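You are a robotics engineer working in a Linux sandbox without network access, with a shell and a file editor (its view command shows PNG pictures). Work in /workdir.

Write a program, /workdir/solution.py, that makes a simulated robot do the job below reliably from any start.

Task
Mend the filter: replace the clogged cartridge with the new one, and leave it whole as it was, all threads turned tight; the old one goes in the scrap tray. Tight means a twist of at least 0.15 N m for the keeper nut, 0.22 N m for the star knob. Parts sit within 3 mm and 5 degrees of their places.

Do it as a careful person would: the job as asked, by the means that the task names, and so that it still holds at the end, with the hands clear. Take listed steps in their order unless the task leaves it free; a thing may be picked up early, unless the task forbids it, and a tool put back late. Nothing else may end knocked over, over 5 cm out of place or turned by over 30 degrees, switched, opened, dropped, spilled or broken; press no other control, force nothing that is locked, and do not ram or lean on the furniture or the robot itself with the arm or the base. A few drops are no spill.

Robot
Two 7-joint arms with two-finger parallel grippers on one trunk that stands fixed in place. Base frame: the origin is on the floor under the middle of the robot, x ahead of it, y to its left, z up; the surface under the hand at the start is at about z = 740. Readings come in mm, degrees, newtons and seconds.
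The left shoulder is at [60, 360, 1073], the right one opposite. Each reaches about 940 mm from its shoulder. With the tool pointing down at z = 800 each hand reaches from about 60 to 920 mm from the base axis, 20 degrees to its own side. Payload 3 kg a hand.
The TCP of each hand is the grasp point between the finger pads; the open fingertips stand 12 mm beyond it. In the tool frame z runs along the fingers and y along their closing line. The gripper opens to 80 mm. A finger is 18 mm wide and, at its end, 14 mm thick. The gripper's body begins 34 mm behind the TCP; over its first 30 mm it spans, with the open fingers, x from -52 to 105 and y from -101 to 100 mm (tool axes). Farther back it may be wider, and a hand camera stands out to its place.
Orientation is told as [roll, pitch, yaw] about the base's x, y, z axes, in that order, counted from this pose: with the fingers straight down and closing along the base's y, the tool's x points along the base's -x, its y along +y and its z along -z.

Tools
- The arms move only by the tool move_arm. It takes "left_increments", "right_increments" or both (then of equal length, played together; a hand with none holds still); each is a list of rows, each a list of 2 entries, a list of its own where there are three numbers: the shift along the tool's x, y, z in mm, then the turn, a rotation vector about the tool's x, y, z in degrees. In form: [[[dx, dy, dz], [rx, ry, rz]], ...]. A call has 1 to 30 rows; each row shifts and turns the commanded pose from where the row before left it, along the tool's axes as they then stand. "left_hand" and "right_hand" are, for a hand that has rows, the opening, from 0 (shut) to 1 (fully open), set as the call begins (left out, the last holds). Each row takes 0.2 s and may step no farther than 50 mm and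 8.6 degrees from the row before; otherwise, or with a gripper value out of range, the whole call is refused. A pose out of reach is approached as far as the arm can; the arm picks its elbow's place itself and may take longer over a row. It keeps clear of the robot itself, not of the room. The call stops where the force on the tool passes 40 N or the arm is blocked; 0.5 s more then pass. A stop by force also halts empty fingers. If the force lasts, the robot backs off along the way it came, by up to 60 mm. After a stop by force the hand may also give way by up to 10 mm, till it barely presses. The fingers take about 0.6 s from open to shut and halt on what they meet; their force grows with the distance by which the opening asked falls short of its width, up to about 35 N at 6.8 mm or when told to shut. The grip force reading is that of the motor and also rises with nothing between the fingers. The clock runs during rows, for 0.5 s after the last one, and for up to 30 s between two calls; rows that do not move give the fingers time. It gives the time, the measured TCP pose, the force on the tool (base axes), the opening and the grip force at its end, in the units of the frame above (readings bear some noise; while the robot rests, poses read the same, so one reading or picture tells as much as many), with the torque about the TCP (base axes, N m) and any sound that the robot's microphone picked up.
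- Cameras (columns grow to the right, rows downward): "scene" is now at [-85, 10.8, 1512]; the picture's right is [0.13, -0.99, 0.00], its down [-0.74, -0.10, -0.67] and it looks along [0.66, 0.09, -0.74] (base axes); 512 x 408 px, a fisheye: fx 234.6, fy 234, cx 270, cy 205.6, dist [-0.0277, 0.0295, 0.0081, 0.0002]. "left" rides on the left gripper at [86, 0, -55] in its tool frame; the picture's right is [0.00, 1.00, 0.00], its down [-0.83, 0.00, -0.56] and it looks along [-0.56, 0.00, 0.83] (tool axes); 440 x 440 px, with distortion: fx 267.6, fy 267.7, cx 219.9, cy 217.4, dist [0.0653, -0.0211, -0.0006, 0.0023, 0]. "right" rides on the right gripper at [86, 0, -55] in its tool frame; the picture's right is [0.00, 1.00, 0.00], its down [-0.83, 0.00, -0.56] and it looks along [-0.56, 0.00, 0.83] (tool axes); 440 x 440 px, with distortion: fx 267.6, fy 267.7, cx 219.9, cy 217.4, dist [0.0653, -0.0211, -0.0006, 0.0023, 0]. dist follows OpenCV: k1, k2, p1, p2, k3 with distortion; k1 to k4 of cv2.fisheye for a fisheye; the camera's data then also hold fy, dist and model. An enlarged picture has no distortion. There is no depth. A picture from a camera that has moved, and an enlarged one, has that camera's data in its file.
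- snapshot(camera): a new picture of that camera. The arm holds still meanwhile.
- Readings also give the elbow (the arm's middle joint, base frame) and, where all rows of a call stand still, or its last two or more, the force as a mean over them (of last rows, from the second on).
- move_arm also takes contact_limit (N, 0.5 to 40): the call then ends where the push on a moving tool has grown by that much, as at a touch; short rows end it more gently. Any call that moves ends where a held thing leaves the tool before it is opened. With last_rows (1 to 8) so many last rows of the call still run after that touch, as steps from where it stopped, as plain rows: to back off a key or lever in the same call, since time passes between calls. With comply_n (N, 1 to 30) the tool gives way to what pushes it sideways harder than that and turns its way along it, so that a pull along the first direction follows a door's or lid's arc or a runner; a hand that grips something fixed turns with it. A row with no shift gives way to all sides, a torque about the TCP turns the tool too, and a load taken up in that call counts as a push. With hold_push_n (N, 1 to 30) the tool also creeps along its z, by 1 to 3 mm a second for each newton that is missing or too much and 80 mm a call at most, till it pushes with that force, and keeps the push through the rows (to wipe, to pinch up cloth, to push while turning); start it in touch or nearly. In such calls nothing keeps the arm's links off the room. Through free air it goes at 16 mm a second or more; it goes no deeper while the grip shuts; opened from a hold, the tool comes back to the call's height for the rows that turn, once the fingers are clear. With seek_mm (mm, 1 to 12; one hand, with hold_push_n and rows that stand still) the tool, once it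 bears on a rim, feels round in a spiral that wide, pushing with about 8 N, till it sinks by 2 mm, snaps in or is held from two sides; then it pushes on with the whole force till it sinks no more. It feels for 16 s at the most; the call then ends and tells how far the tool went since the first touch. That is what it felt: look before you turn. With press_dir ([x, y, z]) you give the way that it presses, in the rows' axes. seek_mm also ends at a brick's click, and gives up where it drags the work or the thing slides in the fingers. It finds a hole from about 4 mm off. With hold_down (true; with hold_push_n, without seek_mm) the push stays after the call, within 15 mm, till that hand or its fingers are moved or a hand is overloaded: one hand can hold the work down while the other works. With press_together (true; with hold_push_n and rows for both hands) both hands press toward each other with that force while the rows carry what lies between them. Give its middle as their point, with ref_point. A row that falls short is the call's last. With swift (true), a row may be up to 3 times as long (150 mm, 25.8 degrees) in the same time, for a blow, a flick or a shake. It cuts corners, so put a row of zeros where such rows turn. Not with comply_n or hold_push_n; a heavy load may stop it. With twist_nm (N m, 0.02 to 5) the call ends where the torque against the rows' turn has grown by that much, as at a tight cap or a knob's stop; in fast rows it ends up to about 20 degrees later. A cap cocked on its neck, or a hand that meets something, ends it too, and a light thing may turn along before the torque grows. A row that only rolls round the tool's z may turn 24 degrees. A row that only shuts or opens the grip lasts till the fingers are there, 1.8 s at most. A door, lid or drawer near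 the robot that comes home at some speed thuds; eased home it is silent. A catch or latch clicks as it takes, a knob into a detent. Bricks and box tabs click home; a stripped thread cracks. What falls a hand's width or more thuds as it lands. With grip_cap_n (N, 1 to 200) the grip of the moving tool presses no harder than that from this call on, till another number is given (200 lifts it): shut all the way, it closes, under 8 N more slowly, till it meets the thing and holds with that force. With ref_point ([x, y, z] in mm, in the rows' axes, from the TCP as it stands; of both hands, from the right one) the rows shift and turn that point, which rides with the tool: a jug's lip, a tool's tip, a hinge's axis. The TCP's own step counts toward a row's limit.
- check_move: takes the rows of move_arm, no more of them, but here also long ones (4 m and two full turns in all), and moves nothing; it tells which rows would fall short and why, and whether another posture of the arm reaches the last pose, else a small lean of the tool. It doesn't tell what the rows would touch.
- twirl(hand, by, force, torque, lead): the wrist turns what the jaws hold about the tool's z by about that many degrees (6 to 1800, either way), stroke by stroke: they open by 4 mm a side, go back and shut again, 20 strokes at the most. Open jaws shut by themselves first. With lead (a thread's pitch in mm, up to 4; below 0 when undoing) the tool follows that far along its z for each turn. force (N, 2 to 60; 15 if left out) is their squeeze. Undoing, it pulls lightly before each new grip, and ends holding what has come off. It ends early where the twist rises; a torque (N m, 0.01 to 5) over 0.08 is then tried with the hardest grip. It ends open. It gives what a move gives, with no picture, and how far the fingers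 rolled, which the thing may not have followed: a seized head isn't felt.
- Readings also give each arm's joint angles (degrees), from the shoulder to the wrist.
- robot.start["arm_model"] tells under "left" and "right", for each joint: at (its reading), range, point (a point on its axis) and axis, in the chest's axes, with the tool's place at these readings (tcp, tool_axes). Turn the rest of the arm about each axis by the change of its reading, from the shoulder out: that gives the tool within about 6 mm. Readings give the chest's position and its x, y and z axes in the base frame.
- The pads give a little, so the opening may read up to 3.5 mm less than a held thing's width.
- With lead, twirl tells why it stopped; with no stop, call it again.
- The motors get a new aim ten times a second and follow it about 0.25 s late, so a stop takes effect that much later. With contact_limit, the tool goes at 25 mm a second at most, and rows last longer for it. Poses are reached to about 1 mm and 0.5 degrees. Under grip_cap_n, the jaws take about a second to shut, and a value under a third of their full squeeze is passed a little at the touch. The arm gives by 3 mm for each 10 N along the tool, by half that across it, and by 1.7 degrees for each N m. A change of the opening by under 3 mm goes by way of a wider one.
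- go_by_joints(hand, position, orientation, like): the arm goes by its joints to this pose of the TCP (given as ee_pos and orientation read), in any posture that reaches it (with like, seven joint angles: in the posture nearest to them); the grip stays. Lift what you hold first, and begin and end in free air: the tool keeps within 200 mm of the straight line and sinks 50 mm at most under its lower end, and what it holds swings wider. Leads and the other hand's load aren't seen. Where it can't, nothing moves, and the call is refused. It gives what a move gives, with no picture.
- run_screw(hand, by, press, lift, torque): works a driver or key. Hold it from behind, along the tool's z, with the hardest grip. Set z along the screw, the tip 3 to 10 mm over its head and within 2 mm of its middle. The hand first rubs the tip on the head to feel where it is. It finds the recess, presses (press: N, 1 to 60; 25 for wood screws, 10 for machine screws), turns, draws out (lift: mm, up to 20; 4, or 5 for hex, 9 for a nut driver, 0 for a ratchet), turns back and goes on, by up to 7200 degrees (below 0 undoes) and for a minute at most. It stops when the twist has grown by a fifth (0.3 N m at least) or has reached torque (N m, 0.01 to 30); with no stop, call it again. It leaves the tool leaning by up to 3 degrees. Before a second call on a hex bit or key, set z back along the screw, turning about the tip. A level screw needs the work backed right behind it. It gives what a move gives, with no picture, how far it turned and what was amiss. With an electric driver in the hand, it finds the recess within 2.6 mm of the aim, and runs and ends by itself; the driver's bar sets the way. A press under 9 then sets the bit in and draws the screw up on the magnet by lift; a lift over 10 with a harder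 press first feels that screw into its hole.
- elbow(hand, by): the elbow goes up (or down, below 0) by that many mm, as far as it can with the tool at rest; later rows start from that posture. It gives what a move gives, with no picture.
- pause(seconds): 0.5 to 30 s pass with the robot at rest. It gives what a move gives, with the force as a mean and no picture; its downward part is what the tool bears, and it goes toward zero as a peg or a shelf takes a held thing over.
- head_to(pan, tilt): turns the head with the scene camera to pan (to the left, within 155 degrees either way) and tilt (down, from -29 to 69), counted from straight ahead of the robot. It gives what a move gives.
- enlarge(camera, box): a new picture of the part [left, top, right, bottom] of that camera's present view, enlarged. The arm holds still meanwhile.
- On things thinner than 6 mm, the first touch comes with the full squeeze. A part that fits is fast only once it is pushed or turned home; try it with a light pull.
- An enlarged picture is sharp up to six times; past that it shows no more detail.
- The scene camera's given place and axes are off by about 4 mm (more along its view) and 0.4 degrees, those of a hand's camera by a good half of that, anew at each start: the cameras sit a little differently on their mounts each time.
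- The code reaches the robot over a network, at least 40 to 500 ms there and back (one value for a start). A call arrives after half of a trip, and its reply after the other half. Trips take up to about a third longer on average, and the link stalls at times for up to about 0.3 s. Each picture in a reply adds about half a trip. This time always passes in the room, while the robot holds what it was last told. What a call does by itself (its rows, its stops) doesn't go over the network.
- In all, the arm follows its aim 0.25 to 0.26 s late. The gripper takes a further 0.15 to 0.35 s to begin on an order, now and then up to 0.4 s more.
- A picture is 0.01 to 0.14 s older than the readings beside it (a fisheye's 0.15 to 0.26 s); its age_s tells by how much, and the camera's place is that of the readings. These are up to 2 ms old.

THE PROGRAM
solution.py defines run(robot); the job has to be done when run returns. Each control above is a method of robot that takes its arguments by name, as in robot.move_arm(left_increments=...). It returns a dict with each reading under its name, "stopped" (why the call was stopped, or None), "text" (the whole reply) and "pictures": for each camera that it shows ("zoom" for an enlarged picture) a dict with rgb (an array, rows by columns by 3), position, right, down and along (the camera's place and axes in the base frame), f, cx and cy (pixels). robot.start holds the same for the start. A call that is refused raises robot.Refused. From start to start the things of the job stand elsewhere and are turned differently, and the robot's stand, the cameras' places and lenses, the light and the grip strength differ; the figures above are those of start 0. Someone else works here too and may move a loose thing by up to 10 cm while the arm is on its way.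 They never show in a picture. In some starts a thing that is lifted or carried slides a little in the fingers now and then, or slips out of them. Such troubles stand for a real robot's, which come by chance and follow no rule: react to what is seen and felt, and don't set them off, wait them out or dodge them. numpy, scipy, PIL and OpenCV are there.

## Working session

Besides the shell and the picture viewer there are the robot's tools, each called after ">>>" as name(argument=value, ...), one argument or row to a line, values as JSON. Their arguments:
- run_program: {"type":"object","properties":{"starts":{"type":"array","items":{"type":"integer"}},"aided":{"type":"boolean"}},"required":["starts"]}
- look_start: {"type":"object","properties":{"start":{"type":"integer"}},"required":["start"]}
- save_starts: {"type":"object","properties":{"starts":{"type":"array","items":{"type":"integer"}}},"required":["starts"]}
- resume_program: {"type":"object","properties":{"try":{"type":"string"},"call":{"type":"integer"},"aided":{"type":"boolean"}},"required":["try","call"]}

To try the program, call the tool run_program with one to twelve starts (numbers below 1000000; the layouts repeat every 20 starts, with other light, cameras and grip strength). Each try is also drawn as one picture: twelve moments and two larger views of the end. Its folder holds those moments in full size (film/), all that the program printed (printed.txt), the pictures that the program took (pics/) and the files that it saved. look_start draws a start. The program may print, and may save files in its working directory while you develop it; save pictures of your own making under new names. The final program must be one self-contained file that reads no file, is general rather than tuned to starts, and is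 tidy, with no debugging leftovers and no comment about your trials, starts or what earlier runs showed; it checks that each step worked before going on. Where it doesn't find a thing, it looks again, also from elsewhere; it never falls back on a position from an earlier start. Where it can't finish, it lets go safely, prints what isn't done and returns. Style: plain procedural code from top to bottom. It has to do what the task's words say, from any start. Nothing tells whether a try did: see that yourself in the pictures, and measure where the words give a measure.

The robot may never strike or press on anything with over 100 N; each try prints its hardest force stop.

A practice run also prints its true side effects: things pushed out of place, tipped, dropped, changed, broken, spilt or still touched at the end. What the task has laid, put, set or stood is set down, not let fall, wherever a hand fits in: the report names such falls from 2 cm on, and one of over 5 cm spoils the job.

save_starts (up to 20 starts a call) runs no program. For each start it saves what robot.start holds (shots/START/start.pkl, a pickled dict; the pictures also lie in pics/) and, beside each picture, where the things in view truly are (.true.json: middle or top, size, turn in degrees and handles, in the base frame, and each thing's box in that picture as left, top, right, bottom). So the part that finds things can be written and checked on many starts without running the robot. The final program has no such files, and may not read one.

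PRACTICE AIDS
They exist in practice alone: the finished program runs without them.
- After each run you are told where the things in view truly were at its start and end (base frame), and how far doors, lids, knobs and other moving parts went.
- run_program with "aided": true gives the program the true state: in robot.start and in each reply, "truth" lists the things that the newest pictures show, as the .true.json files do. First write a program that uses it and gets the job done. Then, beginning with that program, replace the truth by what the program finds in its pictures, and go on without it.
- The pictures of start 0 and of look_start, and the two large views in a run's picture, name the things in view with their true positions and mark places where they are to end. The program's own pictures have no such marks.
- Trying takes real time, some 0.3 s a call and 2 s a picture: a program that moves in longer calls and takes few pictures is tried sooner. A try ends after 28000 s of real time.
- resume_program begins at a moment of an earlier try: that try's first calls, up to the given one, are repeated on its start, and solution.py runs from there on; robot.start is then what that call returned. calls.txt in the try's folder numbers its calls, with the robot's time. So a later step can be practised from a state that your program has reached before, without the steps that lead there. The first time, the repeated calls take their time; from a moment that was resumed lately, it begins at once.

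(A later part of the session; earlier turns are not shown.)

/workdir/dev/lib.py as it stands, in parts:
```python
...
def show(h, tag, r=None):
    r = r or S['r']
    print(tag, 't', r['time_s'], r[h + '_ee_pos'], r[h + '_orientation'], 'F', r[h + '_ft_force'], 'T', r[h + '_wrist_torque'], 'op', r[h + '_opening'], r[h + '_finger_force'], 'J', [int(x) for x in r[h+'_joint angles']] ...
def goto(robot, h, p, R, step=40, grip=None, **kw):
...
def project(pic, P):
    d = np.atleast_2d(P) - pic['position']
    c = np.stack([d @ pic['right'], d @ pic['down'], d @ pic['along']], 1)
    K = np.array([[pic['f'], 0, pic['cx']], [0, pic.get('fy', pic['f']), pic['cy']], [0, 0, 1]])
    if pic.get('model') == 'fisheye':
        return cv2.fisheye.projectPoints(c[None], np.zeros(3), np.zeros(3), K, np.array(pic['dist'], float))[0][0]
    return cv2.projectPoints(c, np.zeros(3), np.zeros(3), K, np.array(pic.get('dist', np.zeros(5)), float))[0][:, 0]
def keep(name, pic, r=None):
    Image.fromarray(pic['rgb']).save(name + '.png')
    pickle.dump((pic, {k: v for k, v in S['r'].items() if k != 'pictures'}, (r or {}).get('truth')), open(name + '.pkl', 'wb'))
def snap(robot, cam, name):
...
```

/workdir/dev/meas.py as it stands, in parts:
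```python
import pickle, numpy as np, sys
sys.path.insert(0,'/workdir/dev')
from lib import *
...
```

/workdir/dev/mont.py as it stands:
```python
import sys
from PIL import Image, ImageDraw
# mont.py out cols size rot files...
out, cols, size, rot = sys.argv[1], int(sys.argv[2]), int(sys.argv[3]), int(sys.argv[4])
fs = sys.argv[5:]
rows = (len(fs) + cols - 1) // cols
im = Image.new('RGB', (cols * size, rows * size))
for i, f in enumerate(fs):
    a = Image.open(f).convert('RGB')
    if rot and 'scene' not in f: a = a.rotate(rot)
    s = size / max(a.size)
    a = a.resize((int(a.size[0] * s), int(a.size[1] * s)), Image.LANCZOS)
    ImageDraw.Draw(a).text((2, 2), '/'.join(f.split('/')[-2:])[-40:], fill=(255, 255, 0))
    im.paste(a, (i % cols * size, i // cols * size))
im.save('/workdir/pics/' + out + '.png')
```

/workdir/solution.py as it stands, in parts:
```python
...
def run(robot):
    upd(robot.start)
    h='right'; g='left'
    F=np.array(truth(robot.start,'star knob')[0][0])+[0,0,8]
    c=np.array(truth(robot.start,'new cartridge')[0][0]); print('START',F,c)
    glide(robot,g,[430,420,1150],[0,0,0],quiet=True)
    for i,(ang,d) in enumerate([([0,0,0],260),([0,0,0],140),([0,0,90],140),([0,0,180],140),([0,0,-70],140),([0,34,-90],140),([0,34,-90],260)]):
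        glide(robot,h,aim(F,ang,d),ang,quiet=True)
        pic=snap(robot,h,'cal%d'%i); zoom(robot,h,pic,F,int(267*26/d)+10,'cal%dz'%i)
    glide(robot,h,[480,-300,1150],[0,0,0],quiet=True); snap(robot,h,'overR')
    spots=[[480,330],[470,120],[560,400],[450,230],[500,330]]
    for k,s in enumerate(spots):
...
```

```bash
cd /workdir; cat > dev/ortho.py <<'EOF'
import sys; sys.path.insert(0,'/workdir/dev')
from lib import *
xs=np.arange(1250,200,-5.);ys=np.arange(800,-800,-5.)
X,Y=np.meshgrid(xs,ys,indexing='ij');P=np.stack([X,Y,0*X+740],-1).reshape(-1,3)
ims=[]
for s in range(20):
    d=pickle.load(open(f'shots/{s}/start.pkl','rb'));pic=d['pictures']['scene']
    uv=project(pic,P).reshape(len(xs),len(ys),2).astype(np.float32)
    im=cv2.remap(pic['rgb'],uv,None,cv2.INTER_LINEAR)
    for x in (400,600,800,1000):
        for y in (-600,-400,-200,0,200,400,600): cv2.circle(im,(int((800-y)/5),int((1250-x)/5)),1,(255,255,0),-1)
    cv2.putText(im,str(s),(3,15),0,.5,(0,255,255),1); ims.append(im)
Image.fromarray(np.vstack([np.hstack(ims[i:i+4]) for i in range(0,20,4)])).save('pics/a.png')
EOF
python3 dev/ortho.py
```

```text
(no output)
```

View /workdir/pics/a.png

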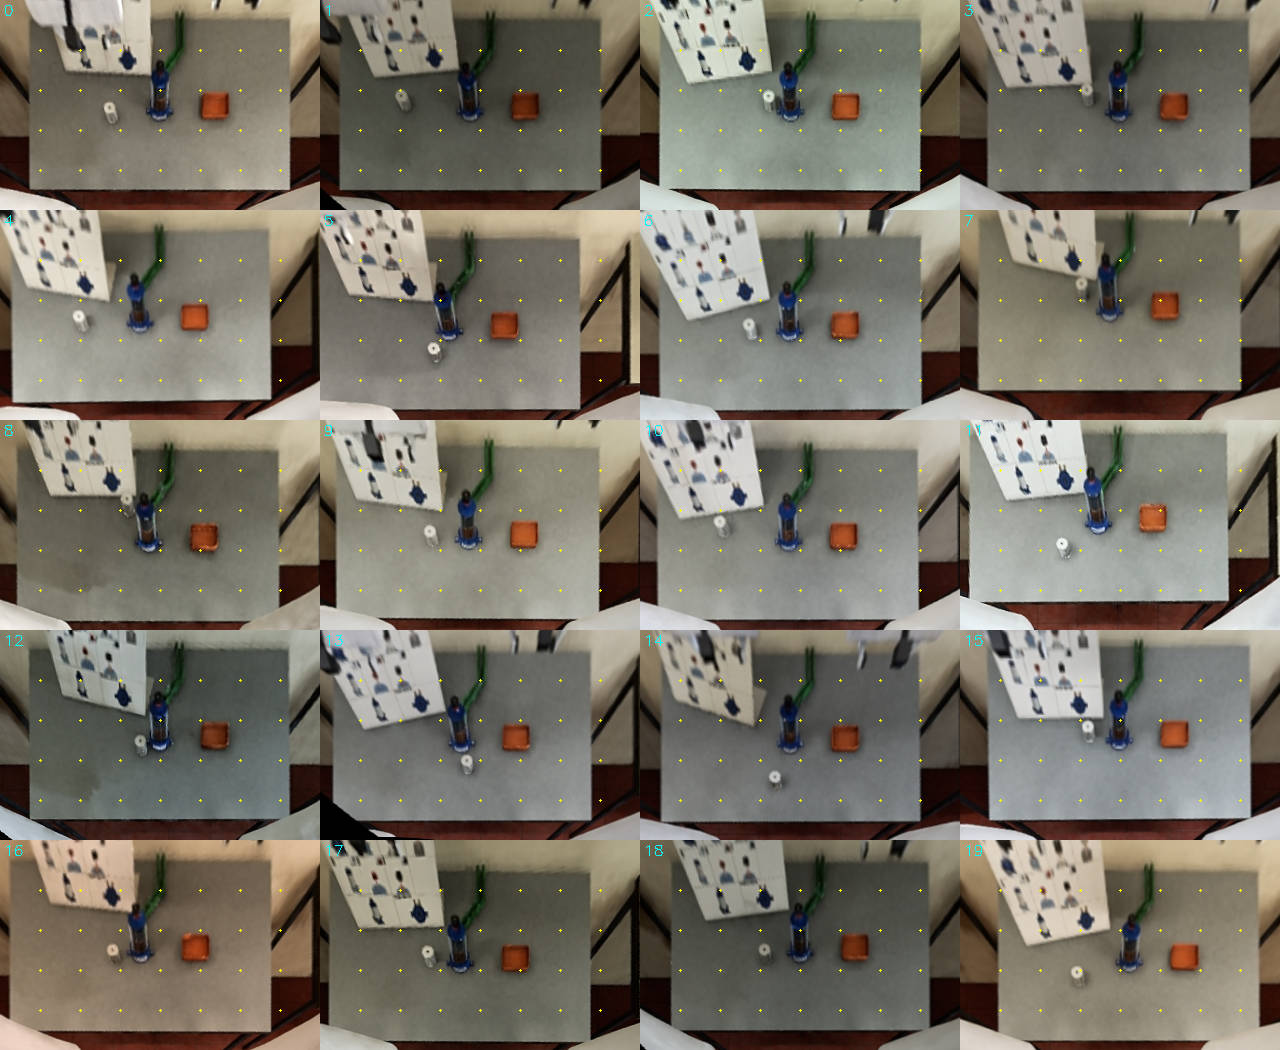

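```bash
cd /workdir/runs; python3 ../dev/mont.py a 6 230 180 011_start1/cal{0,1,3,5,6}z.png 011_start1/near0_0.png 011_start2/cal{0,1,3,5,6}z.png 011_start2/far0_0.png 011_start7/cal{0,1,3,5,6}z.png 011_start7/far0_0.png 011_start11/cal{0,1,5}z.png 011_start3/far0_0.png 011_start3/near0_0.png  011_start4/lost.png
```

```text
(no output)
```

View /workdir/pics/a.png

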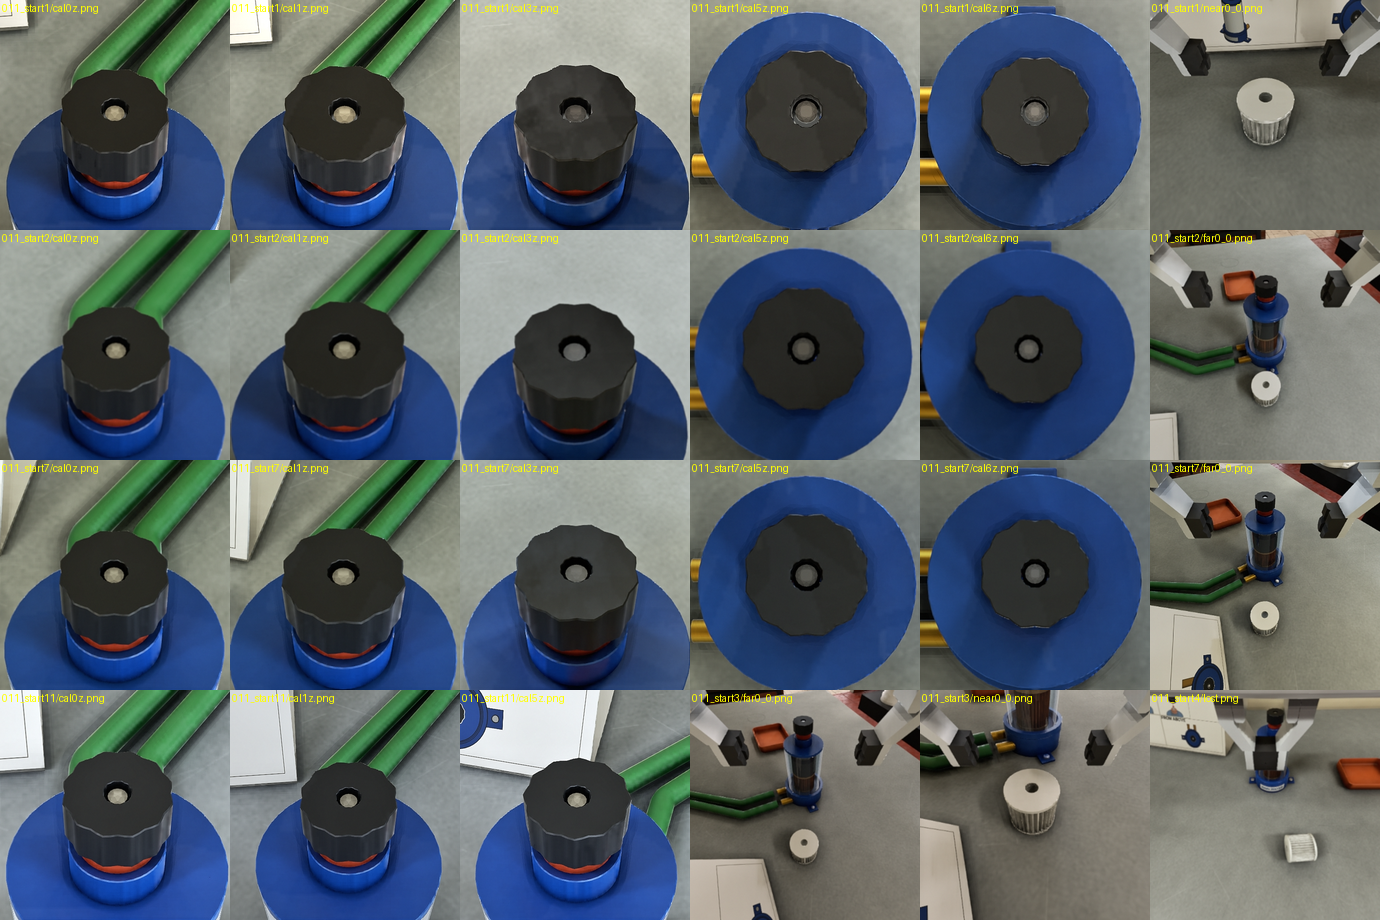

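```bash
cd /workdir; python3 -c "
import pickle
for s in (11,7,5):
  for i in range(7):
    p,r,t=pickle.load(open(f'runs/011_start{s}/cal{i}.pkl','rb'))
    print(s,i,r['right_ee_pos'],r['right_orientation'],r['right_joint angles'],r['stopped'],[l[:250] for l in r['text'].split('\n') if 'reach' in l], [k for k in r if 'reach' in k])
"
```

```text
11 0 [659.0, 100.1, 1071.2] [0.0, 0.0, 0.0] [33.0, 43.2, 8.2, 54.8, -5.7, 82.4, 39.7] None [] []
11 1 [707.4, 98.8, 1009.0] [0.0, 0.0, 0.0] [33.6, 63.5, 6.1, 27.7, -5.5, 88.9, 36.4] None ['right hand out of reach, approached as far as the arm can: row 4 (row 4: the arm is stretched; short by 24.0 mm and 0.0 degrees)'] ['right hand out of reach, approached as far as the arm can']
11 2 [710.6, 97.1, 1003.8] [0.2, -0.2, 15.2] [34.2, 63.3, 3.1, 28.7, -2.7, 87.8, 20.4] None ['right hand out of reach, approached as far as the arm can: row 4 (row 4: the arm is stretched; short by 5.0 mm and 7.0 degrees)'] ['right hand out of reach, approached as far as the arm can']
11 3 [713.0, 95.4, 999.3] [0.1, -0.4, 38.1] [33.8, 67.3, 4.5, 22.2, -4.0, 90.2, -2.6] None ['right hand out of reach, approached as far as the arm can: row 5 (row 5: the arm is stretched; short by 3.0 mm and 7.0 degrees)'] ['right hand out of reach, approached as far as the arm can']
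11 4 [715.9, 95.4, 994.6] [0.1, -0.7, 19.5] [34.8, 65.5, -0.1, 26.2, 0.0, 87.7, 15.3] None ['right hand out of reach, approached as far as the arm can: row 4 (row 4: the arm is stretched; short by 3.0 mm and 4.0 degrees)'] ['right hand out of reach, approached as far as the arm can']
11 5 [713.9, 93.7, 993.9] [0.0, 0.1, 17.8] [34.8, 65.3, -0.2, 26.4, 0.2, 88.4, 16.9] None ['right hand out of reach, approached as far as the arm can: row 2 (row 2: the arm is stretched; short by 2.0 mm and 4.0 degrees)'] ['right hand out of reach, approached as far as the arm can']
11 6 [712.1, 91.8, 995.1] [0.2, 0.7, 16.0] [34.6, 65.1, -0.1, 26.6, 0.5, 88.9, 18.6] None ['right hand out of reach, approached as far as the arm can: row 2 (row 2: the arm is stretched; short by 4.0 mm and 5.0 degrees)'] ['right hand out of reach, approached as far as the arm can']
7 0 [660.5, 49.4, 1071.2] [0.0, 0.0, 0.1] [23.4, 35.3, 16.1, 69.0, -9.5, 77.1, 38.7] None [] []
7 1 [733.6, 51.4, 976.6] [0.0, 0.0, 0.0] [25.4, 56.9, 13.3, 45.1, -11.3, 78.9, 34.9] None [] []
7 2 [735.3, 48.0, 976.8] [-0.1, 0.2, 89.8] [20.8, 58.3, 23.5, 44.7, -20.4, 80.0, -52.4] None [] []
7 3 [735.4, 50.3, 977.1] [-0.1, 0.1, 179.9] [17.4, 60.6, 33.0, 43.4, -28.6, 81.6, -140.3] None [] []
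7 4 [735.8, 50.0, 976.7] [0.0, 0.2, -69.8] [29.6, 56.8, 3.6, 44.5, -2.9, 78.7, 101.9] None [] []
7 5 [734.3, 20.9, 968.1] [0.1, 33.7, -90.1] [10.5, 41.9, 18.9, 80.5, 24.8, 47.6, 98.3] None [] []
7 6 [735.5, 28.5, 1087.6] [-0.2, 34.1, -89.9] [11.5, 37.0, 18.1, 71.2, 23.2, 60.3, 105.2] None [] []
5 0 [558.9, 149.8, 1069.2] [-0.1, 0.0, 0.0] [36.2, 31.6, 13.0, 74.7, -7.1, 74.5, 49.2] None [] []
5 1 [634.0, 148.8, 978.4] [0.0, 0.0, 0.0] [35.1, 47.9, 10.8, 60.5, -8.4, 72.3, 45.0] None [] []
5 2 [636.6, 150.1, 976.5] [-0.1, 0.1, 90.0] [28.1, 50.6, 23.6, 58.9, -19.0, 73.9, -41.0] None [] []
5 3 [635.9, 149.9, 976.9] [0.0, -0.3, -179.7] [21.8, 53.5, 35.8, 58.3, -28.8, 76.1, -127.6] None [] []
5 4 [635.2, 150.7, 977.3] [0.3, 0.0, -70.2] [41.8, 47.9, -0.3, 60.1, 0.1, 71.8, 111.8] None [] []
5 5 [634.5, 118.5, 968.2] [0.1, 34.1, -89.9] [25.1, 33.9, 13.4, 93.3, 33.7, 37.9, 100.7] None [] []
5 6 [635.9, 130.9, 1087.9] [0.0, 33.9, -90.0] [26.8, 27.9, 11.2, 85.3, 28.9, 50.0, 110.4] None [] []
```

```bash
cd /workdir; cat > dev/p0_head.py <<'EOF'
"""Replace the clogged cartridge of the rain water filter.

All parts sit on one upright rod. The star knob, the collar and the bowl are held from above.
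The parts below them are held with a leaning hand, so that the rod passes beside the palm.
Lengths are in mm, angles in degrees; a hand's turn is [roll, pitch, yaw] with an unwrapped yaw.
A part's pose is (foot, axis): the middle of its lower face and the way to its upper one.
"""
import itertools

import cv2
import numpy as np
from scipy.ndimage import map_coordinates
from scipy.optimize import least_squares
from scipy.spatial.transform import Rotation

UP = np.array([0.0, 0.0, 1.0])
TOOL_DOWN = np.diag([-1.0, 1.0, -1.0])
SIDE = {"left": 1, "right": -1}
STILL = [[0, 0, 0], [0, 0, 0]]
FULL_OPENING = 80.0
CAMERA_AT = np.array([86.0, 0.0, -55.0])
CAMERA_VIEW = np.array([-0.56, 0.0, 0.83])

# drums: (radius, from, to) of the opaque cylinders, the one with the hole first; seat: height of the
# foot over the table when fitted; hold: height of the TCP over the foot; pitch: lean of the hand.
PARTS = {
    "star knob": dict(drums=[(16.5, 0, 16)], hole=4.3, colour="black", seat=166, hold=13.5, pitch=0,
                      lead=1.25, tight=0.22),
    "sealing collar": dict(drums=[(12.9, 0, 9)], hole=5.4, colour="red", seat=157, hold=13.3, pitch=0),
    "filter bowl": dict(drums=[(16, 110, 127), (37.5, 105, 110)], hole=5.3, colour="blue", seat=30,
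                        hold=124.5, pitch=0),
    "keeper nut": dict(drums=[(15.5, 0, 14)], hole=5.3, colour="white", seat=116, hold=16.8, pitch=43,
                       lead=1.5, tight=0.15),
    "carbon block": dict(drums=[(26, 0, 36)], hole=7, colour="black", seat=80, hold=24, pitch=43),
    "clogged cartridge": dict(drums=[(26, 0, 50)], hole=6.3, colour="brown", seat=30, hold=45, pitch=68),
    "new cartridge": dict(drums=[(26, 0, 50)], hole=6.3, colour="white", seat=30, hold=42, pitch=68),
}
ROD_TOP = 180.0


class Slipped(Exception):
    """The held part has left the fingers."""


class Trouble(Exception):
    """A step did not work."""

EOF
cat > dev/p1_vision.py <<'EOF'

# ---------------------------------------------------------------- geometry

def unit(v):
    return v / np.maximum(np.linalg.norm(v, axis=-1, keepdims=True), 1e-9)


def heading(degrees):
    a = np.radians(degrees)
    return np.stack([np.cos(a), np.sin(a), 0 * a], -1)


def bearing(v):
    return float(np.degrees(np.arctan2(v[1], v[0])))


def apart(a, b):
    """Distance as seen from above."""
    return np.linalg.norm(np.asarray(a)[..., :2] - np.asarray(b)[..., :2], axis=-1)


def at_height(p, z):
    return np.array([p[0], p[1], z], float)


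def tool_axes(turn):
    return Rotation.from_euler("xyz", turn, degrees=True).as_matrix() @ TOOL_DOWN


def radius(name):
    return max(drum[0] for drum in PARTS[name]["drums"])


def height(name):
    return PARTS[name]["drums"][0][2]


def width(name):
    """What the fingers span on the part."""
    return 2 * PARTS[name]["drums"][0][0]


def tilt_of(axis):
    return float(np.degrees(np.arccos(np.clip(axis[2], -1, 1))))


def box_points(xs, ys, zs, step):
    ticks = [np.linspace(lo, hi, int(abs(hi - lo) / step) + 2) for lo, hi in (xs, ys, zs)]
    return np.array(list(itertools.product(*ticks)))


# ---------------------------------------------------------------- pictures

def project(view, points):
    local = (points - view["eye"]) @ view["axes"]
    return local[..., :2] / np.maximum(local[..., 2:], 1.0) * view["f"] + view["centre"]


def sample(image, pixels, outside=0.0):
    return map_coordinates(image, [pixels[..., 1], pixels[..., 0]], order=1, cval=outside)


def remount(view, mount):
    """The view with the camera's mounting error (shift, rotation vector) taken out."""
    eye, axes = view["given"]
    return dict(view, eye=eye + axes @ mount[:3], axes=axes @ Rotation.from_rotvec(mount[3:]).as_matrix())


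def hand_view(reply, hand, mount):
    """A hand camera's picture without distortion, with a mask of what the gripper does not hide."""
    pic = reply["pictures"][hand]
    lens = np.array([[pic["f"], 0, pic["cx"]], [0, pic.get("fy", pic["f"]), pic["cy"]], [0, 0, 1]])
    size = pic["rgb"].shape[1::-1]
    maps = cv2.initUndistortRectifyMap(lens, np.array(pic.get("dist", [0] * 5), float), None, lens, size, cv2.CV_32F)
    rgb = cv2.remap(np.asarray(pic["rgb"], np.float32), *maps, cv2.INTER_LINEAR, borderMode=cv2.BORDER_REPLICATE)
    given = np.array(pic["position"], float), np.stack([pic["right"], pic["down"], pic["along"]], 1)
    view = remount(dict(rgb=rgb, f=np.diag(lens)[:2], centre=lens[:2, 2], given=given, made={}), mount)
    view["tcp"], view["tool"] = np.array(reply[hand + "_ee_pos"]), tool_axes(reply[hand + "_orientation"])
    gap = reply[hand + "_opening"] / 2
    pad = box_points((-10, 10), (gap - 0.5, gap + 15.5), (-8, 13), 99)
    root = box_points((-12, 12), (gap + 11, gap + 28), (-36, -20), 99)
    shank = np.vstack([box_points((-10, 10), (gap + 7, gap + 16), (-8, -4), 99), root])
    palm = box_points((-18, 18), (0, 100), (-50, -34), 99)
    free = np.zeros(size[::-1], np.float32)
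    free[3:-3, 3:-3] = 1
    for solid, side in itertools.product((pad, shank, palm), (1, -1)):
        outline = project(view, view["tcp"] + (solid * [1, side, 1]) @ view["tool"].T)
        cv2.fillConvexPoly(free, cv2.convexHull(np.round(outline).astype(np.int32)), 0)
    view["free"] = free
    return view


def edge_map(view, blur):
    """Gradient tensor (xx, xy, yy), scaled to be near 1 on the crest of any clear edge."""
    if blur not in view["made"]:
        smooth = cv2.GaussianBlur(np.sqrt(view["rgb"] + 10), (0, 0), blur)
        gx, gy = cv2.Sobel(smooth, -1, 1, 0) / 8, cv2.Sobel(smooth, -1, 0, 1) / 8
        xx, xy, yy = (gx * gx).sum(2), (gx * gy).sum(2), (gy * gy).sum(2)
        span = 2 * int(2 * blur) + 1
        crest = cv2.GaussianBlur(cv2.dilate(xx + yy, np.ones((span, span))), (0, 0), blur) + (0.2 / blur) ** 2
        view["made"][blur] = xx / crest, xy / crest, yy / crest
    return view["made"][blur]


def outline(name, feet, axes, eye):
    """For many poses at once: points on the part's edges, steps along these, and which ones show."""
    feet, axes = feet[:, None], axes[:, None]
    rise = np.sum((eye - feet) * axes, -1, keepdims=True)
    out = eye - feet - rise * axes
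    away = np.linalg.norm(out, axis=-1, keepdims=True)
    front = unit(out)
    across = np.cross(axes, front)
    angle = np.linspace(0, 2 * np.pi, 41)[:-1, None]
    spoke = np.cos(angle) * front + np.sin(angle) * across
    along = np.cross(axes, spoke) * angle[1]
    pieces = []
    for r, low, high in PARTS[name]["drums"]:
        near = away * np.cos(angle) > r
        pieces.append((feet + high * axes + r * spoke, r * along, near | (rise > high)))
        pieces.append((feet + low * axes + r * spoke, r * along, near | (rise < low)))
        cos = np.minimum(r / np.maximum(away, 1e-6), 1)
        levels = low + (high - low) * (np.arange(8)[:, None] + 0.5) / 8
        for side in (1, -1):
            flank = feet + r * (cos * front + side * np.sqrt(1 - cos ** 2) * across)
            pieces.append((flank + levels * axes, axes * (high - low) / 8, away > r))
    face = np.where(rise > height(name), height(name), PARTS[name]["drums"][-1][1])
    hole = PARTS[name]["hole"]
    pieces.append((feet + face * axes + hole * spoke[:, ::2], 3 * hole * along[:, ::2],
                   (rise > height(name)) | (rise < 0)))
    points = np.concatenate([p for p, _, _ in pieces], 1)
    steps = np.concatenate([np.broadcast_to(s, p.shape) for p, s, _ in pieces], 1)
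    shows = np.concatenate([np.broadcast_to(v[..., 0], p.shape[:2]) for p, _, v in pieces], 1)
    return points, steps, shows


def edge_score(view, name, feet, axes, blur):
    """The share of the part's edges, for each pose, that the picture bears out."""
    points, steps, shows = outline(name, feet, axes, view["eye"])
    pixels = project(view, points)
    run = project(view, points + 0.1 * steps) - pixels
    weight = np.linalg.norm(run, axis=-1) * shows
    tx, ty = np.moveaxis(unit(run), -1, 0)
    xx, xy, yy = (sample(m, pixels) for m in edge_map(view, blur))
    strength = np.maximum(ty * ty * xx - 2 * tx * ty * xy + tx * tx * yy, 0) / np.sqrt(xx + yy + 1e-6)
    seen = weight * sample(view["free"], pixels)
    return (strength * seen).sum(1) / np.maximum(seen.sum(1), 0.45 * weight.sum(1) + 1e-9)


def fit(views, name, pose_of, spans):
    """Search, coarse to fine, for the numbers within +-spans whose pose_of matches the edges best.

    One unit of each number should move the edges by about a millimetre. Gives foot, axis and score.
    """
    spans = np.array(spans, float)
    beam = np.zeros((1, len(spans)))
    foot, axis = (v[0] for v in pose_of(beam))
    pixel = min(np.linalg.norm(foot + height(name) * axis - v["eye"]) / v["f"][0] for v in views)
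    step, reach = 3.0 * pixel, spans
    while np.prod(2 * np.ceil(reach / step) + 1) > 3000:
        step *= 1.2
    while True:
        ticks = [np.arange(-n, n + 1) * step for n in np.ceil(reach / step - 1e-6)]
        trial = (beam[:, None] + np.array(list(itertools.product(*ticks)))).reshape(-1, len(spans))
        trial = np.unique(np.clip(trial, -spans, spans).round(4), axis=0)
        feet, axes = pose_of(trial)
        blur = float(np.clip(np.round(0.6 * step / pixel), 1, 4))
        score = np.mean([edge_score(v, name, feet, axes, blur) for v in views], 0)
        order = np.argsort(-score)
        if step < 0.15 * pixel:
            return feet[order[0]], axes[order[0]], score[order[0]]
        beam = trial[order[:6 if step > pixel else 2]]
        step /= 2
        reach = np.full(len(spans), step)


def fit_upright(views, name, foot, spans):
    """Fit a standing part near foot; spans has x and y, or x, y and z."""
    def pose_of(q):
        return foot + q @ np.eye(3)[:len(spans)], np.tile(UP, (len(q), 1))
    return fit(views, name, pose_of, spans)


def solve_mount(views, guess):
    """From views of the knob on the filter: the camera's mounting error, the knob's top, the misfit."""
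    mount, top = np.zeros(6), guess
    for span in (9, 2):
        fits = [fit_upright([remount(v, mount)], "star knob", top - height("star knob") * UP, [span] * 2)
                for v in views]
        marks = [(v, project(remount(v, mount), foot + height("star knob") * UP))
                 for v, (foot, _, score) in zip(views, fits) if score > 0.4]
        if len(marks) < len(views) - 1:
            return mount, top, np.inf

        def misses(x):
            pixels = [project(remount(v, x[:6]), x[6:]) - mark for v, mark in marks]
            return np.r_[np.ravel(pixels) / 0.3, x[:3] / 2.5, x[3:6] / 0.005]

        best = least_squares(misses, np.r_[mount, top], loss="soft_l1", x_scale=[1] * 3 + [0.005] * 3 + [1] * 3)
        mount, top = best.x[:6], best.x[6:]
    return mount, top, 0.3 * np.sqrt(np.mean(best.fun[:-6] ** 2))

EOF
cat > dev/t_cal.py <<'EOF'
import pickle,time
exec(open('/workdir/dev/p0_head.py').read()+open('/workdir/dev/p1_vision.py').read())
np.set_printoptions(precision=2,suppress=True,linewidth=200)
def load(f,hand,mount=np.zeros(6)):
    p,r,t=pickle.load(open(f,'rb')); r=dict(r,pictures={hand:p}); return hand_view(r,hand,mount),t
for s in (1,2,3,4,5,6,7,9,10,13,14):
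    V=[load(f'/workdir/runs/011_start{s}/cal{i}.pkl','right') for i in range(7)]
    t=V[0][1]; t=t['things'] if isinstance(t,dict) else t
    F=np.array([x['centre'] for x in t if x['name']=='star knob'][0])+[0,0,8]
    V=[v for v,_ in V]; t0=time.time()
    m,top,e=solve_mount(V,F+[3,-2,2])
    print(s,m[:3],np.degrees(m[3:]),top-F,round(e,2),np.array([fit_upright([remount(v,m)],'star knob',top-16*UP,[1,1])[2] for v in V]),round(time.time()-t0,1))
EOF
python3 dev/t_cal.py
```

```text
1 [ 0.63 -1.3  -0.77] [-0.28  0.    0.02] [-0.27  0.14  0.19] 0.23 [0.55 0.59 0.65 0.62 0.66 0.71 0.76] 0.4
2 [ 0.74  0.71 -0.09] [-0.45 -0.04  0.01] [ 0.1  -0.09  0.38] 0.28 [0.67 0.61 0.64 0.63 0.64 0.71 0.77] 0.4
3 [-0.37  0.03 -0.38] [-0.11 -0.2   0.  ] [ 0.39 -0.12  0.86] 0.39 [0.59 0.57 0.61 0.61 0.6  0.69 0.71] 0.4
4 [-0.88  4.05 -0.25] [ 0.03 -0.17  0.01] [-0.2   0.47  0.79] 0.28 [0.62 0.56 0.61 0.61 0.57 0.7  0.72] 0.4
5 [-0.88  0.79 -0.4 ] [-0.05 -0.05 -0.  ] [-0.15 -0.3   1.63] 0.32 [0.59 0.5  0.51 0.56 0.52 0.64 0.7 ] 0.4
6 [-0.93  1.77 -0.16] [-0.05  0.18 -0.02] [0.42 0.12 1.15] 0.43 [0.58 0.53 0.61 0.63 0.64 0.72 0.7 ] 0.4
7 [ 0.35  0.02 -0.7 ] [-0.05  0.01 -0.01] [-0.39  0.33  0.82] 0.43 [0.62 0.59 0.64 0.64 0.66 0.77 0.74] 0.5
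9 [-1.32 -1.11  0.22] [-0.32  0.05  0.01] [ 0.26 -0.14  0.92] 0.18 [0.61 0.61 0.61 0.67 0.68 0.8  0.73] 0.4
10 [ 1.2  -1.23 -0.14] [-0.02 -0.01 -0.  ] [-0.19  0.23  0.61] 0.27 [0.56 0.58 0.6  0.64 0.69 0.72 0.71] 0.5
13 [-0.8  -2.09  0.3 ] [-0.34  0.34 -0.  ] [-0.11  0.39  0.38] 0.3 [0.58 0.53 0.58 0.58 0.62 0.68 0.7 ] 0.4
14 [0.24 0.39 0.2 ] [-0.49  0.09 -0.02] [-0.11  0.27  0.62] 0.28 [0.63 0.56 0.62 0.65 0.63 0.73 0.69] 0.4
```

```bash
cd /workdir; ls; ls dev runs; cat dev/p0_head.py; cat dev/p1_vision.py
```

```text
dev
pics
runs
shots
solution.py
start0
dev:
kin.py
lib.py
meas.py
mont.py
ortho.py
p0_head.py
p1_vision.py
t_cal.py

runs:
003_start0
004_start0
005_start0
006_start0
007_start0
008_start0
009_start0
010_start0
011_start1
011_start10
011_start11
011_start13
011_start14
011_start2
011_start3
011_start4
011_start5
011_start6
011_start7
011_start9
"""Replace the clogged cartridge of the rain water filter.

All parts sit on one upright rod. The star knob, the collar and the bowl are held from above.
The parts below them are held with a leaning hand, so that the rod passes beside the palm.
Lengths are in mm, angles in degrees; a hand's turn is [roll, pitch, yaw] with an unwrapped yaw.
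A part's pose is (foot, axis): the middle of its lower face and the way to its upper one.
"""
import itertools

import cv2
import numpy as np
from scipy.ndimage import map_coordinates
from scipy.optimize import least_squares
from scipy.spatial.transform import Rotation

UP = np.array([0.0, 0.0, 1.0])
TOOL_DOWN = np.diag([-1.0, 1.0, -1.0])
SIDE = {"left": 1, "right": -1}
STILL = [[0, 0, 0], [0, 0, 0]]
FULL_OPENING = 80.0
CAMERA_AT = np.array([86.0, 0.0, -55.0])
CAMERA_VIEW = np.array([-0.56, 0.0, 0.83])

# drums: (radius, from, to) of the opaque cylinders, the one with the hole first; seat: height of the
# foot over the table when fitted; hold: height of the TCP over the foot; pitch: lean of the hand.
PARTS = {
    "star knob": dict(drums=[(16.5, 0, 16)], hole=4.3, colour="black", seat=166, hold=13.5, pitch=0,
                      lead=1.25, tight=0.22),
    "sealing collar": dict(drums=[(12.9, 0, 9)], hole=5.4, colour="red", seat=157, hold=13.3, pitch=0),
    "filter bowl": dict(drums=[(16, 110, 127), (37.5, 105, 110)], hole=5.3, colour="blue", seat=30,
                        hold=124.5, pitch=0),
    "keeper nut": dict(drums=[(15.5, 0, 14)], hole=5.3, colour="white", seat=116, hold=16.8, pitch=43,
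                       lead=1.5, tight=0.15),
    "carbon block": dict(drums=[(26, 0, 36)], hole=7, colour="black", seat=80, hold=24, pitch=43),
    "clogged cartridge": dict(drums=[(26, 0, 50)], hole=6.3, colour="brown", seat=30, hold=45, pitch=68),
    "new cartridge": dict(drums=[(26, 0, 50)], hole=6.3, colour="white", seat=30, hold=42, pitch=68),
}
ROD_TOP = 180.0


class Slipped(Exception):
    """The held part has left the fingers."""


class Trouble(Exception):
    """A step did not work."""


# ---------------------------------------------------------------- geometry

def unit(v):
    return v / np.maximum(np.linalg.norm(v, axis=-1, keepdims=True), 1e-9)


def heading(degrees):
    a = np.radians(degrees)
    return np.stack([np.cos(a), np.sin(a), 0 * a], -1)


def bearing(v):
    return float(np.degrees(np.arctan2(v[1], v[0])))


def apart(a, b):
    """Distance as seen from above."""
    return np.linalg.norm(np.asarray(a)[..., :2] - np.asarray(b)[..., :2], axis=-1)


def at_height(p, z):
    return np.array([p[0], p[1], z], float)


def tool_axes(turn):
    return Rotation.from_euler("xyz", turn, degrees=True).as_matrix() @ TOOL_DOWN


def radius(name):
    return max(drum[0] for drum in PARTS[name]["drums"])


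def height(name):
    return PARTS[name]["drums"][0][2]


def width(name):
    """What the fingers span on the part."""
    return 2 * PARTS[name]["drums"][0][0]


def tilt_of(axis):
    return float(np.degrees(np.arccos(np.clip(axis[2], -1, 1))))


def box_points(xs, ys, zs, step):
    ticks = [np.linspace(lo, hi, int(abs(hi - lo) / step) + 2) for lo, hi in (xs, ys, zs)]
    return np.array(list(itertools.product(*ticks)))


# ---------------------------------------------------------------- pictures

def project(view, points):
    local = (points - view["eye"]) @ view["axes"]
    return local[..., :2] / np.maximum(local[..., 2:], 1.0) * view["f"] + view["centre"]


def sample(image, pixels, outside=0.0):
    return map_coordinates(image, [pixels[..., 1], pixels[..., 0]], order=1, cval=outside)


def remount(view, mount):
    """The view with the camera's mounting error (shift, rotation vector) taken out."""
    eye, axes = view["given"]
    return dict(view, eye=eye + axes @ mount[:3], axes=axes @ Rotation.from_rotvec(mount[3:]).as_matrix())


def hand_view(reply, hand, mount):
    """A hand camera's picture without distortion, with a mask of what the gripper does not hide."""
    pic = reply["pictures"][hand]
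    lens = np.array([[pic["f"], 0, pic["cx"]], [0, pic.get("fy", pic["f"]), pic["cy"]], [0, 0, 1]])
    size = pic["rgb"].shape[1::-1]
    maps = cv2.initUndistortRectifyMap(lens, np.array(pic.get("dist", [0] * 5), float), None, lens, size, cv2.CV_32F)
    rgb = cv2.remap(np.asarray(pic["rgb"], np.float32), *maps, cv2.INTER_LINEAR, borderMode=cv2.BORDER_REPLICATE)
    given = np.array(pic["position"], float), np.stack([pic["right"], pic["down"], pic["along"]], 1)
    view = remount(dict(rgb=rgb, f=np.diag(lens)[:2], centre=lens[:2, 2], given=given, made={}), mount)
    view["tcp"], view["tool"] = np.array(reply[hand + "_ee_pos"]), tool_axes(reply[hand + "_orientation"])
    gap = reply[hand + "_opening"] / 2
    pad = box_points((-10, 10), (gap - 0.5, gap + 15.5), (-8, 13), 99)
    root = box_points((-12, 12), (gap + 11, gap + 28), (-36, -20), 99)
    shank = np.vstack([box_points((-10, 10), (gap + 7, gap + 16), (-8, -4), 99), root])
    palm = box_points((-18, 18), (0, 100), (-50, -34), 99)
    free = np.zeros(size[::-1], np.float32)
    free[3:-3, 3:-3] = 1
    for solid, side in itertools.product((pad, shank, palm), (1, -1)):
        outline = project(view, view["tcp"] + (solid * [1, side, 1]) @ view["tool"].T)
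        cv2.fillConvexPoly(free, cv2.convexHull(np.round(outline).astype(np.int32)), 0)
    view["free"] = free
    return view


def edge_map(view, blur):
    """Gradient tensor (xx, xy, yy), scaled to be near 1 on the crest of any clear edge."""
    if blur not in view["made"]:
        smooth = cv2.GaussianBlur(np.sqrt(view["rgb"] + 10), (0, 0), blur)
        gx, gy = cv2.Sobel(smooth, -1, 1, 0) / 8, cv2.Sobel(smooth, -1, 0, 1) / 8
        xx, xy, yy = (gx * gx).sum(2), (gx * gy).sum(2), (gy * gy).sum(2)
        span = 2 * int(2 * blur) + 1
        crest = cv2.GaussianBlur(cv2.dilate(xx + yy, np.ones((span, span))), (0, 0), blur) + (0.2 / blur) ** 2
        view["made"][blur] = xx / crest, xy / crest, yy / crest
    return view["made"][blur]


def outline(name, feet, axes, eye):
    """For many poses at once: points on the part's edges, steps along these, and which ones show."""
    feet, axes = feet[:, None], axes[:, None]
    rise = np.sum((eye - feet) * axes, -1, keepdims=True)
    out = eye - feet - rise * axes
    away = np.linalg.norm(out, axis=-1, keepdims=True)
    front = unit(out)
    across = np.cross(axes, front)
    angle = np.linspace(0, 2 * np.pi, 41)[:-1, None]
    spoke = np.cos(angle) * front + np.sin(angle) * across
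    along = np.cross(axes, spoke) * angle[1]
    pieces = []
    for r, low, high in PARTS[name]["drums"]:
        near = away * np.cos(angle) > r
        pieces.append((feet + high * axes + r * spoke, r * along, near | (rise > high)))
        pieces.append((feet + low * axes + r * spoke, r * along, near | (rise < low)))
        cos = np.minimum(r / np.maximum(away, 1e-6), 1)
        levels = low + (high - low) * (np.arange(8)[:, None] + 0.5) / 8
        for side in (1, -1):
            flank = feet + r * (cos * front + side * np.sqrt(1 - cos ** 2) * across)
            pieces.append((flank + levels * axes, axes * (high - low) / 8, away > r))
    face = np.where(rise > height(name), height(name), PARTS[name]["drums"][-1][1])
    hole = PARTS[name]["hole"]
    pieces.append((feet + face * axes + hole * spoke[:, ::2], 3 * hole * along[:, ::2],
                   (rise > height(name)) | (rise < 0)))
    points = np.concatenate([p for p, _, _ in pieces], 1)
    steps = np.concatenate([np.broadcast_to(s, p.shape) for p, s, _ in pieces], 1)
    shows = np.concatenate([np.broadcast_to(v[..., 0], p.shape[:2]) for p, _, v in pieces], 1)
    return points, steps, shows


def edge_score(view, name, feet, axes, blur):
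    """The share of the part's edges, for each pose, that the picture bears out."""
    points, steps, shows = outline(name, feet, axes, view["eye"])
    pixels = project(view, points)
    run = project(view, points + 0.1 * steps) - pixels
    weight = np.linalg.norm(run, axis=-1) * shows
    tx, ty = np.moveaxis(unit(run), -1, 0)
    xx, xy, yy = (sample(m, pixels) for m in edge_map(view, blur))
    strength = np.maximum(ty * ty * xx - 2 * tx * ty * xy + tx * tx * yy, 0) / np.sqrt(xx + yy + 1e-6)
    seen = weight * sample(view["free"], pixels)
    return (strength * seen).sum(1) / np.maximum(seen.sum(1), 0.45 * weight.sum(1) + 1e-9)


def fit(views, name, pose_of, spans):
    """Search, coarse to fine, for the numbers within +-spans whose pose_of matches the edges best.

    One unit of each number should move the edges by about a millimetre. Gives foot, axis and score.
    """
    spans = np.array(spans, float)
    beam = np.zeros((1, len(spans)))
    foot, axis = (v[0] for v in pose_of(beam))
    pixel = min(np.linalg.norm(foot + height(name) * axis - v["eye"]) / v["f"][0] for v in views)
    step, reach = 3.0 * pixel, spans
    while np.prod(2 * np.ceil(reach / step) + 1) > 3000:
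        step *= 1.2
    while True:
        ticks = [np.arange(-n, n + 1) * step for n in np.ceil(reach / step - 1e-6)]
        trial = (beam[:, None] + np.array(list(itertools.product(*ticks)))).reshape(-1, len(spans))
        trial = np.unique(np.clip(trial, -spans, spans).round(4), axis=0)
        feet, axes = pose_of(trial)
        blur = float(np.clip(np.round(0.6 * step / pixel), 1, 4))
        score = np.mean([edge_score(v, name, feet, axes, blur) for v in views], 0)
        order = np.argsort(-score)
        if step < 0.15 * pixel:
            return feet[order[0]], axes[order[0]], score[order[0]]
        beam = trial[order[:6 if step > pixel else 2]]
        step /= 2
        reach = np.full(len(spans), step)


def fit_upright(views, name, foot, spans):
    """Fit a standing part near foot; spans has x and y, or x, y and z."""
    def pose_of(q):
        return foot + q @ np.eye(3)[:len(spans)], np.tile(UP, (len(q), 1))
    return fit(views, name, pose_of, spans)


def solve_mount(views, guess):
    """From views of the knob on the filter: the camera's mounting error, the knob's top, the misfit."""
    mount, top = np.zeros(6), guess
    for span in (9, 2):
        fits = [fit_upright([remount(v, mount)], "star knob", top - height("star knob") * UP, [span] * 2)
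                for v in views]
        marks = [(v, project(remount(v, mount), foot + height("star knob") * UP))
                 for v, (foot, _, score) in zip(views, fits) if score > 0.4]
        if len(marks) < len(views) - 1:
            return mount, top, np.inf

        def misses(x):
            pixels = [project(remount(v, x[:6]), x[6:]) - mark for v, mark in marks]
            return np.r_[np.ravel(pixels) / 0.3, x[:3] / 2.5, x[3:6] / 0.005]

        best = least_squares(misses, np.r_[mount, top], loss="soft_l1", x_scale=[1] * 3 + [0.005] * 3 + [1] * 3)
        mount, top = best.x[:6], best.x[6:]
    return mount, top, 0.3 * np.sqrt(np.mean(best.fun[:-6] ** 2))
```

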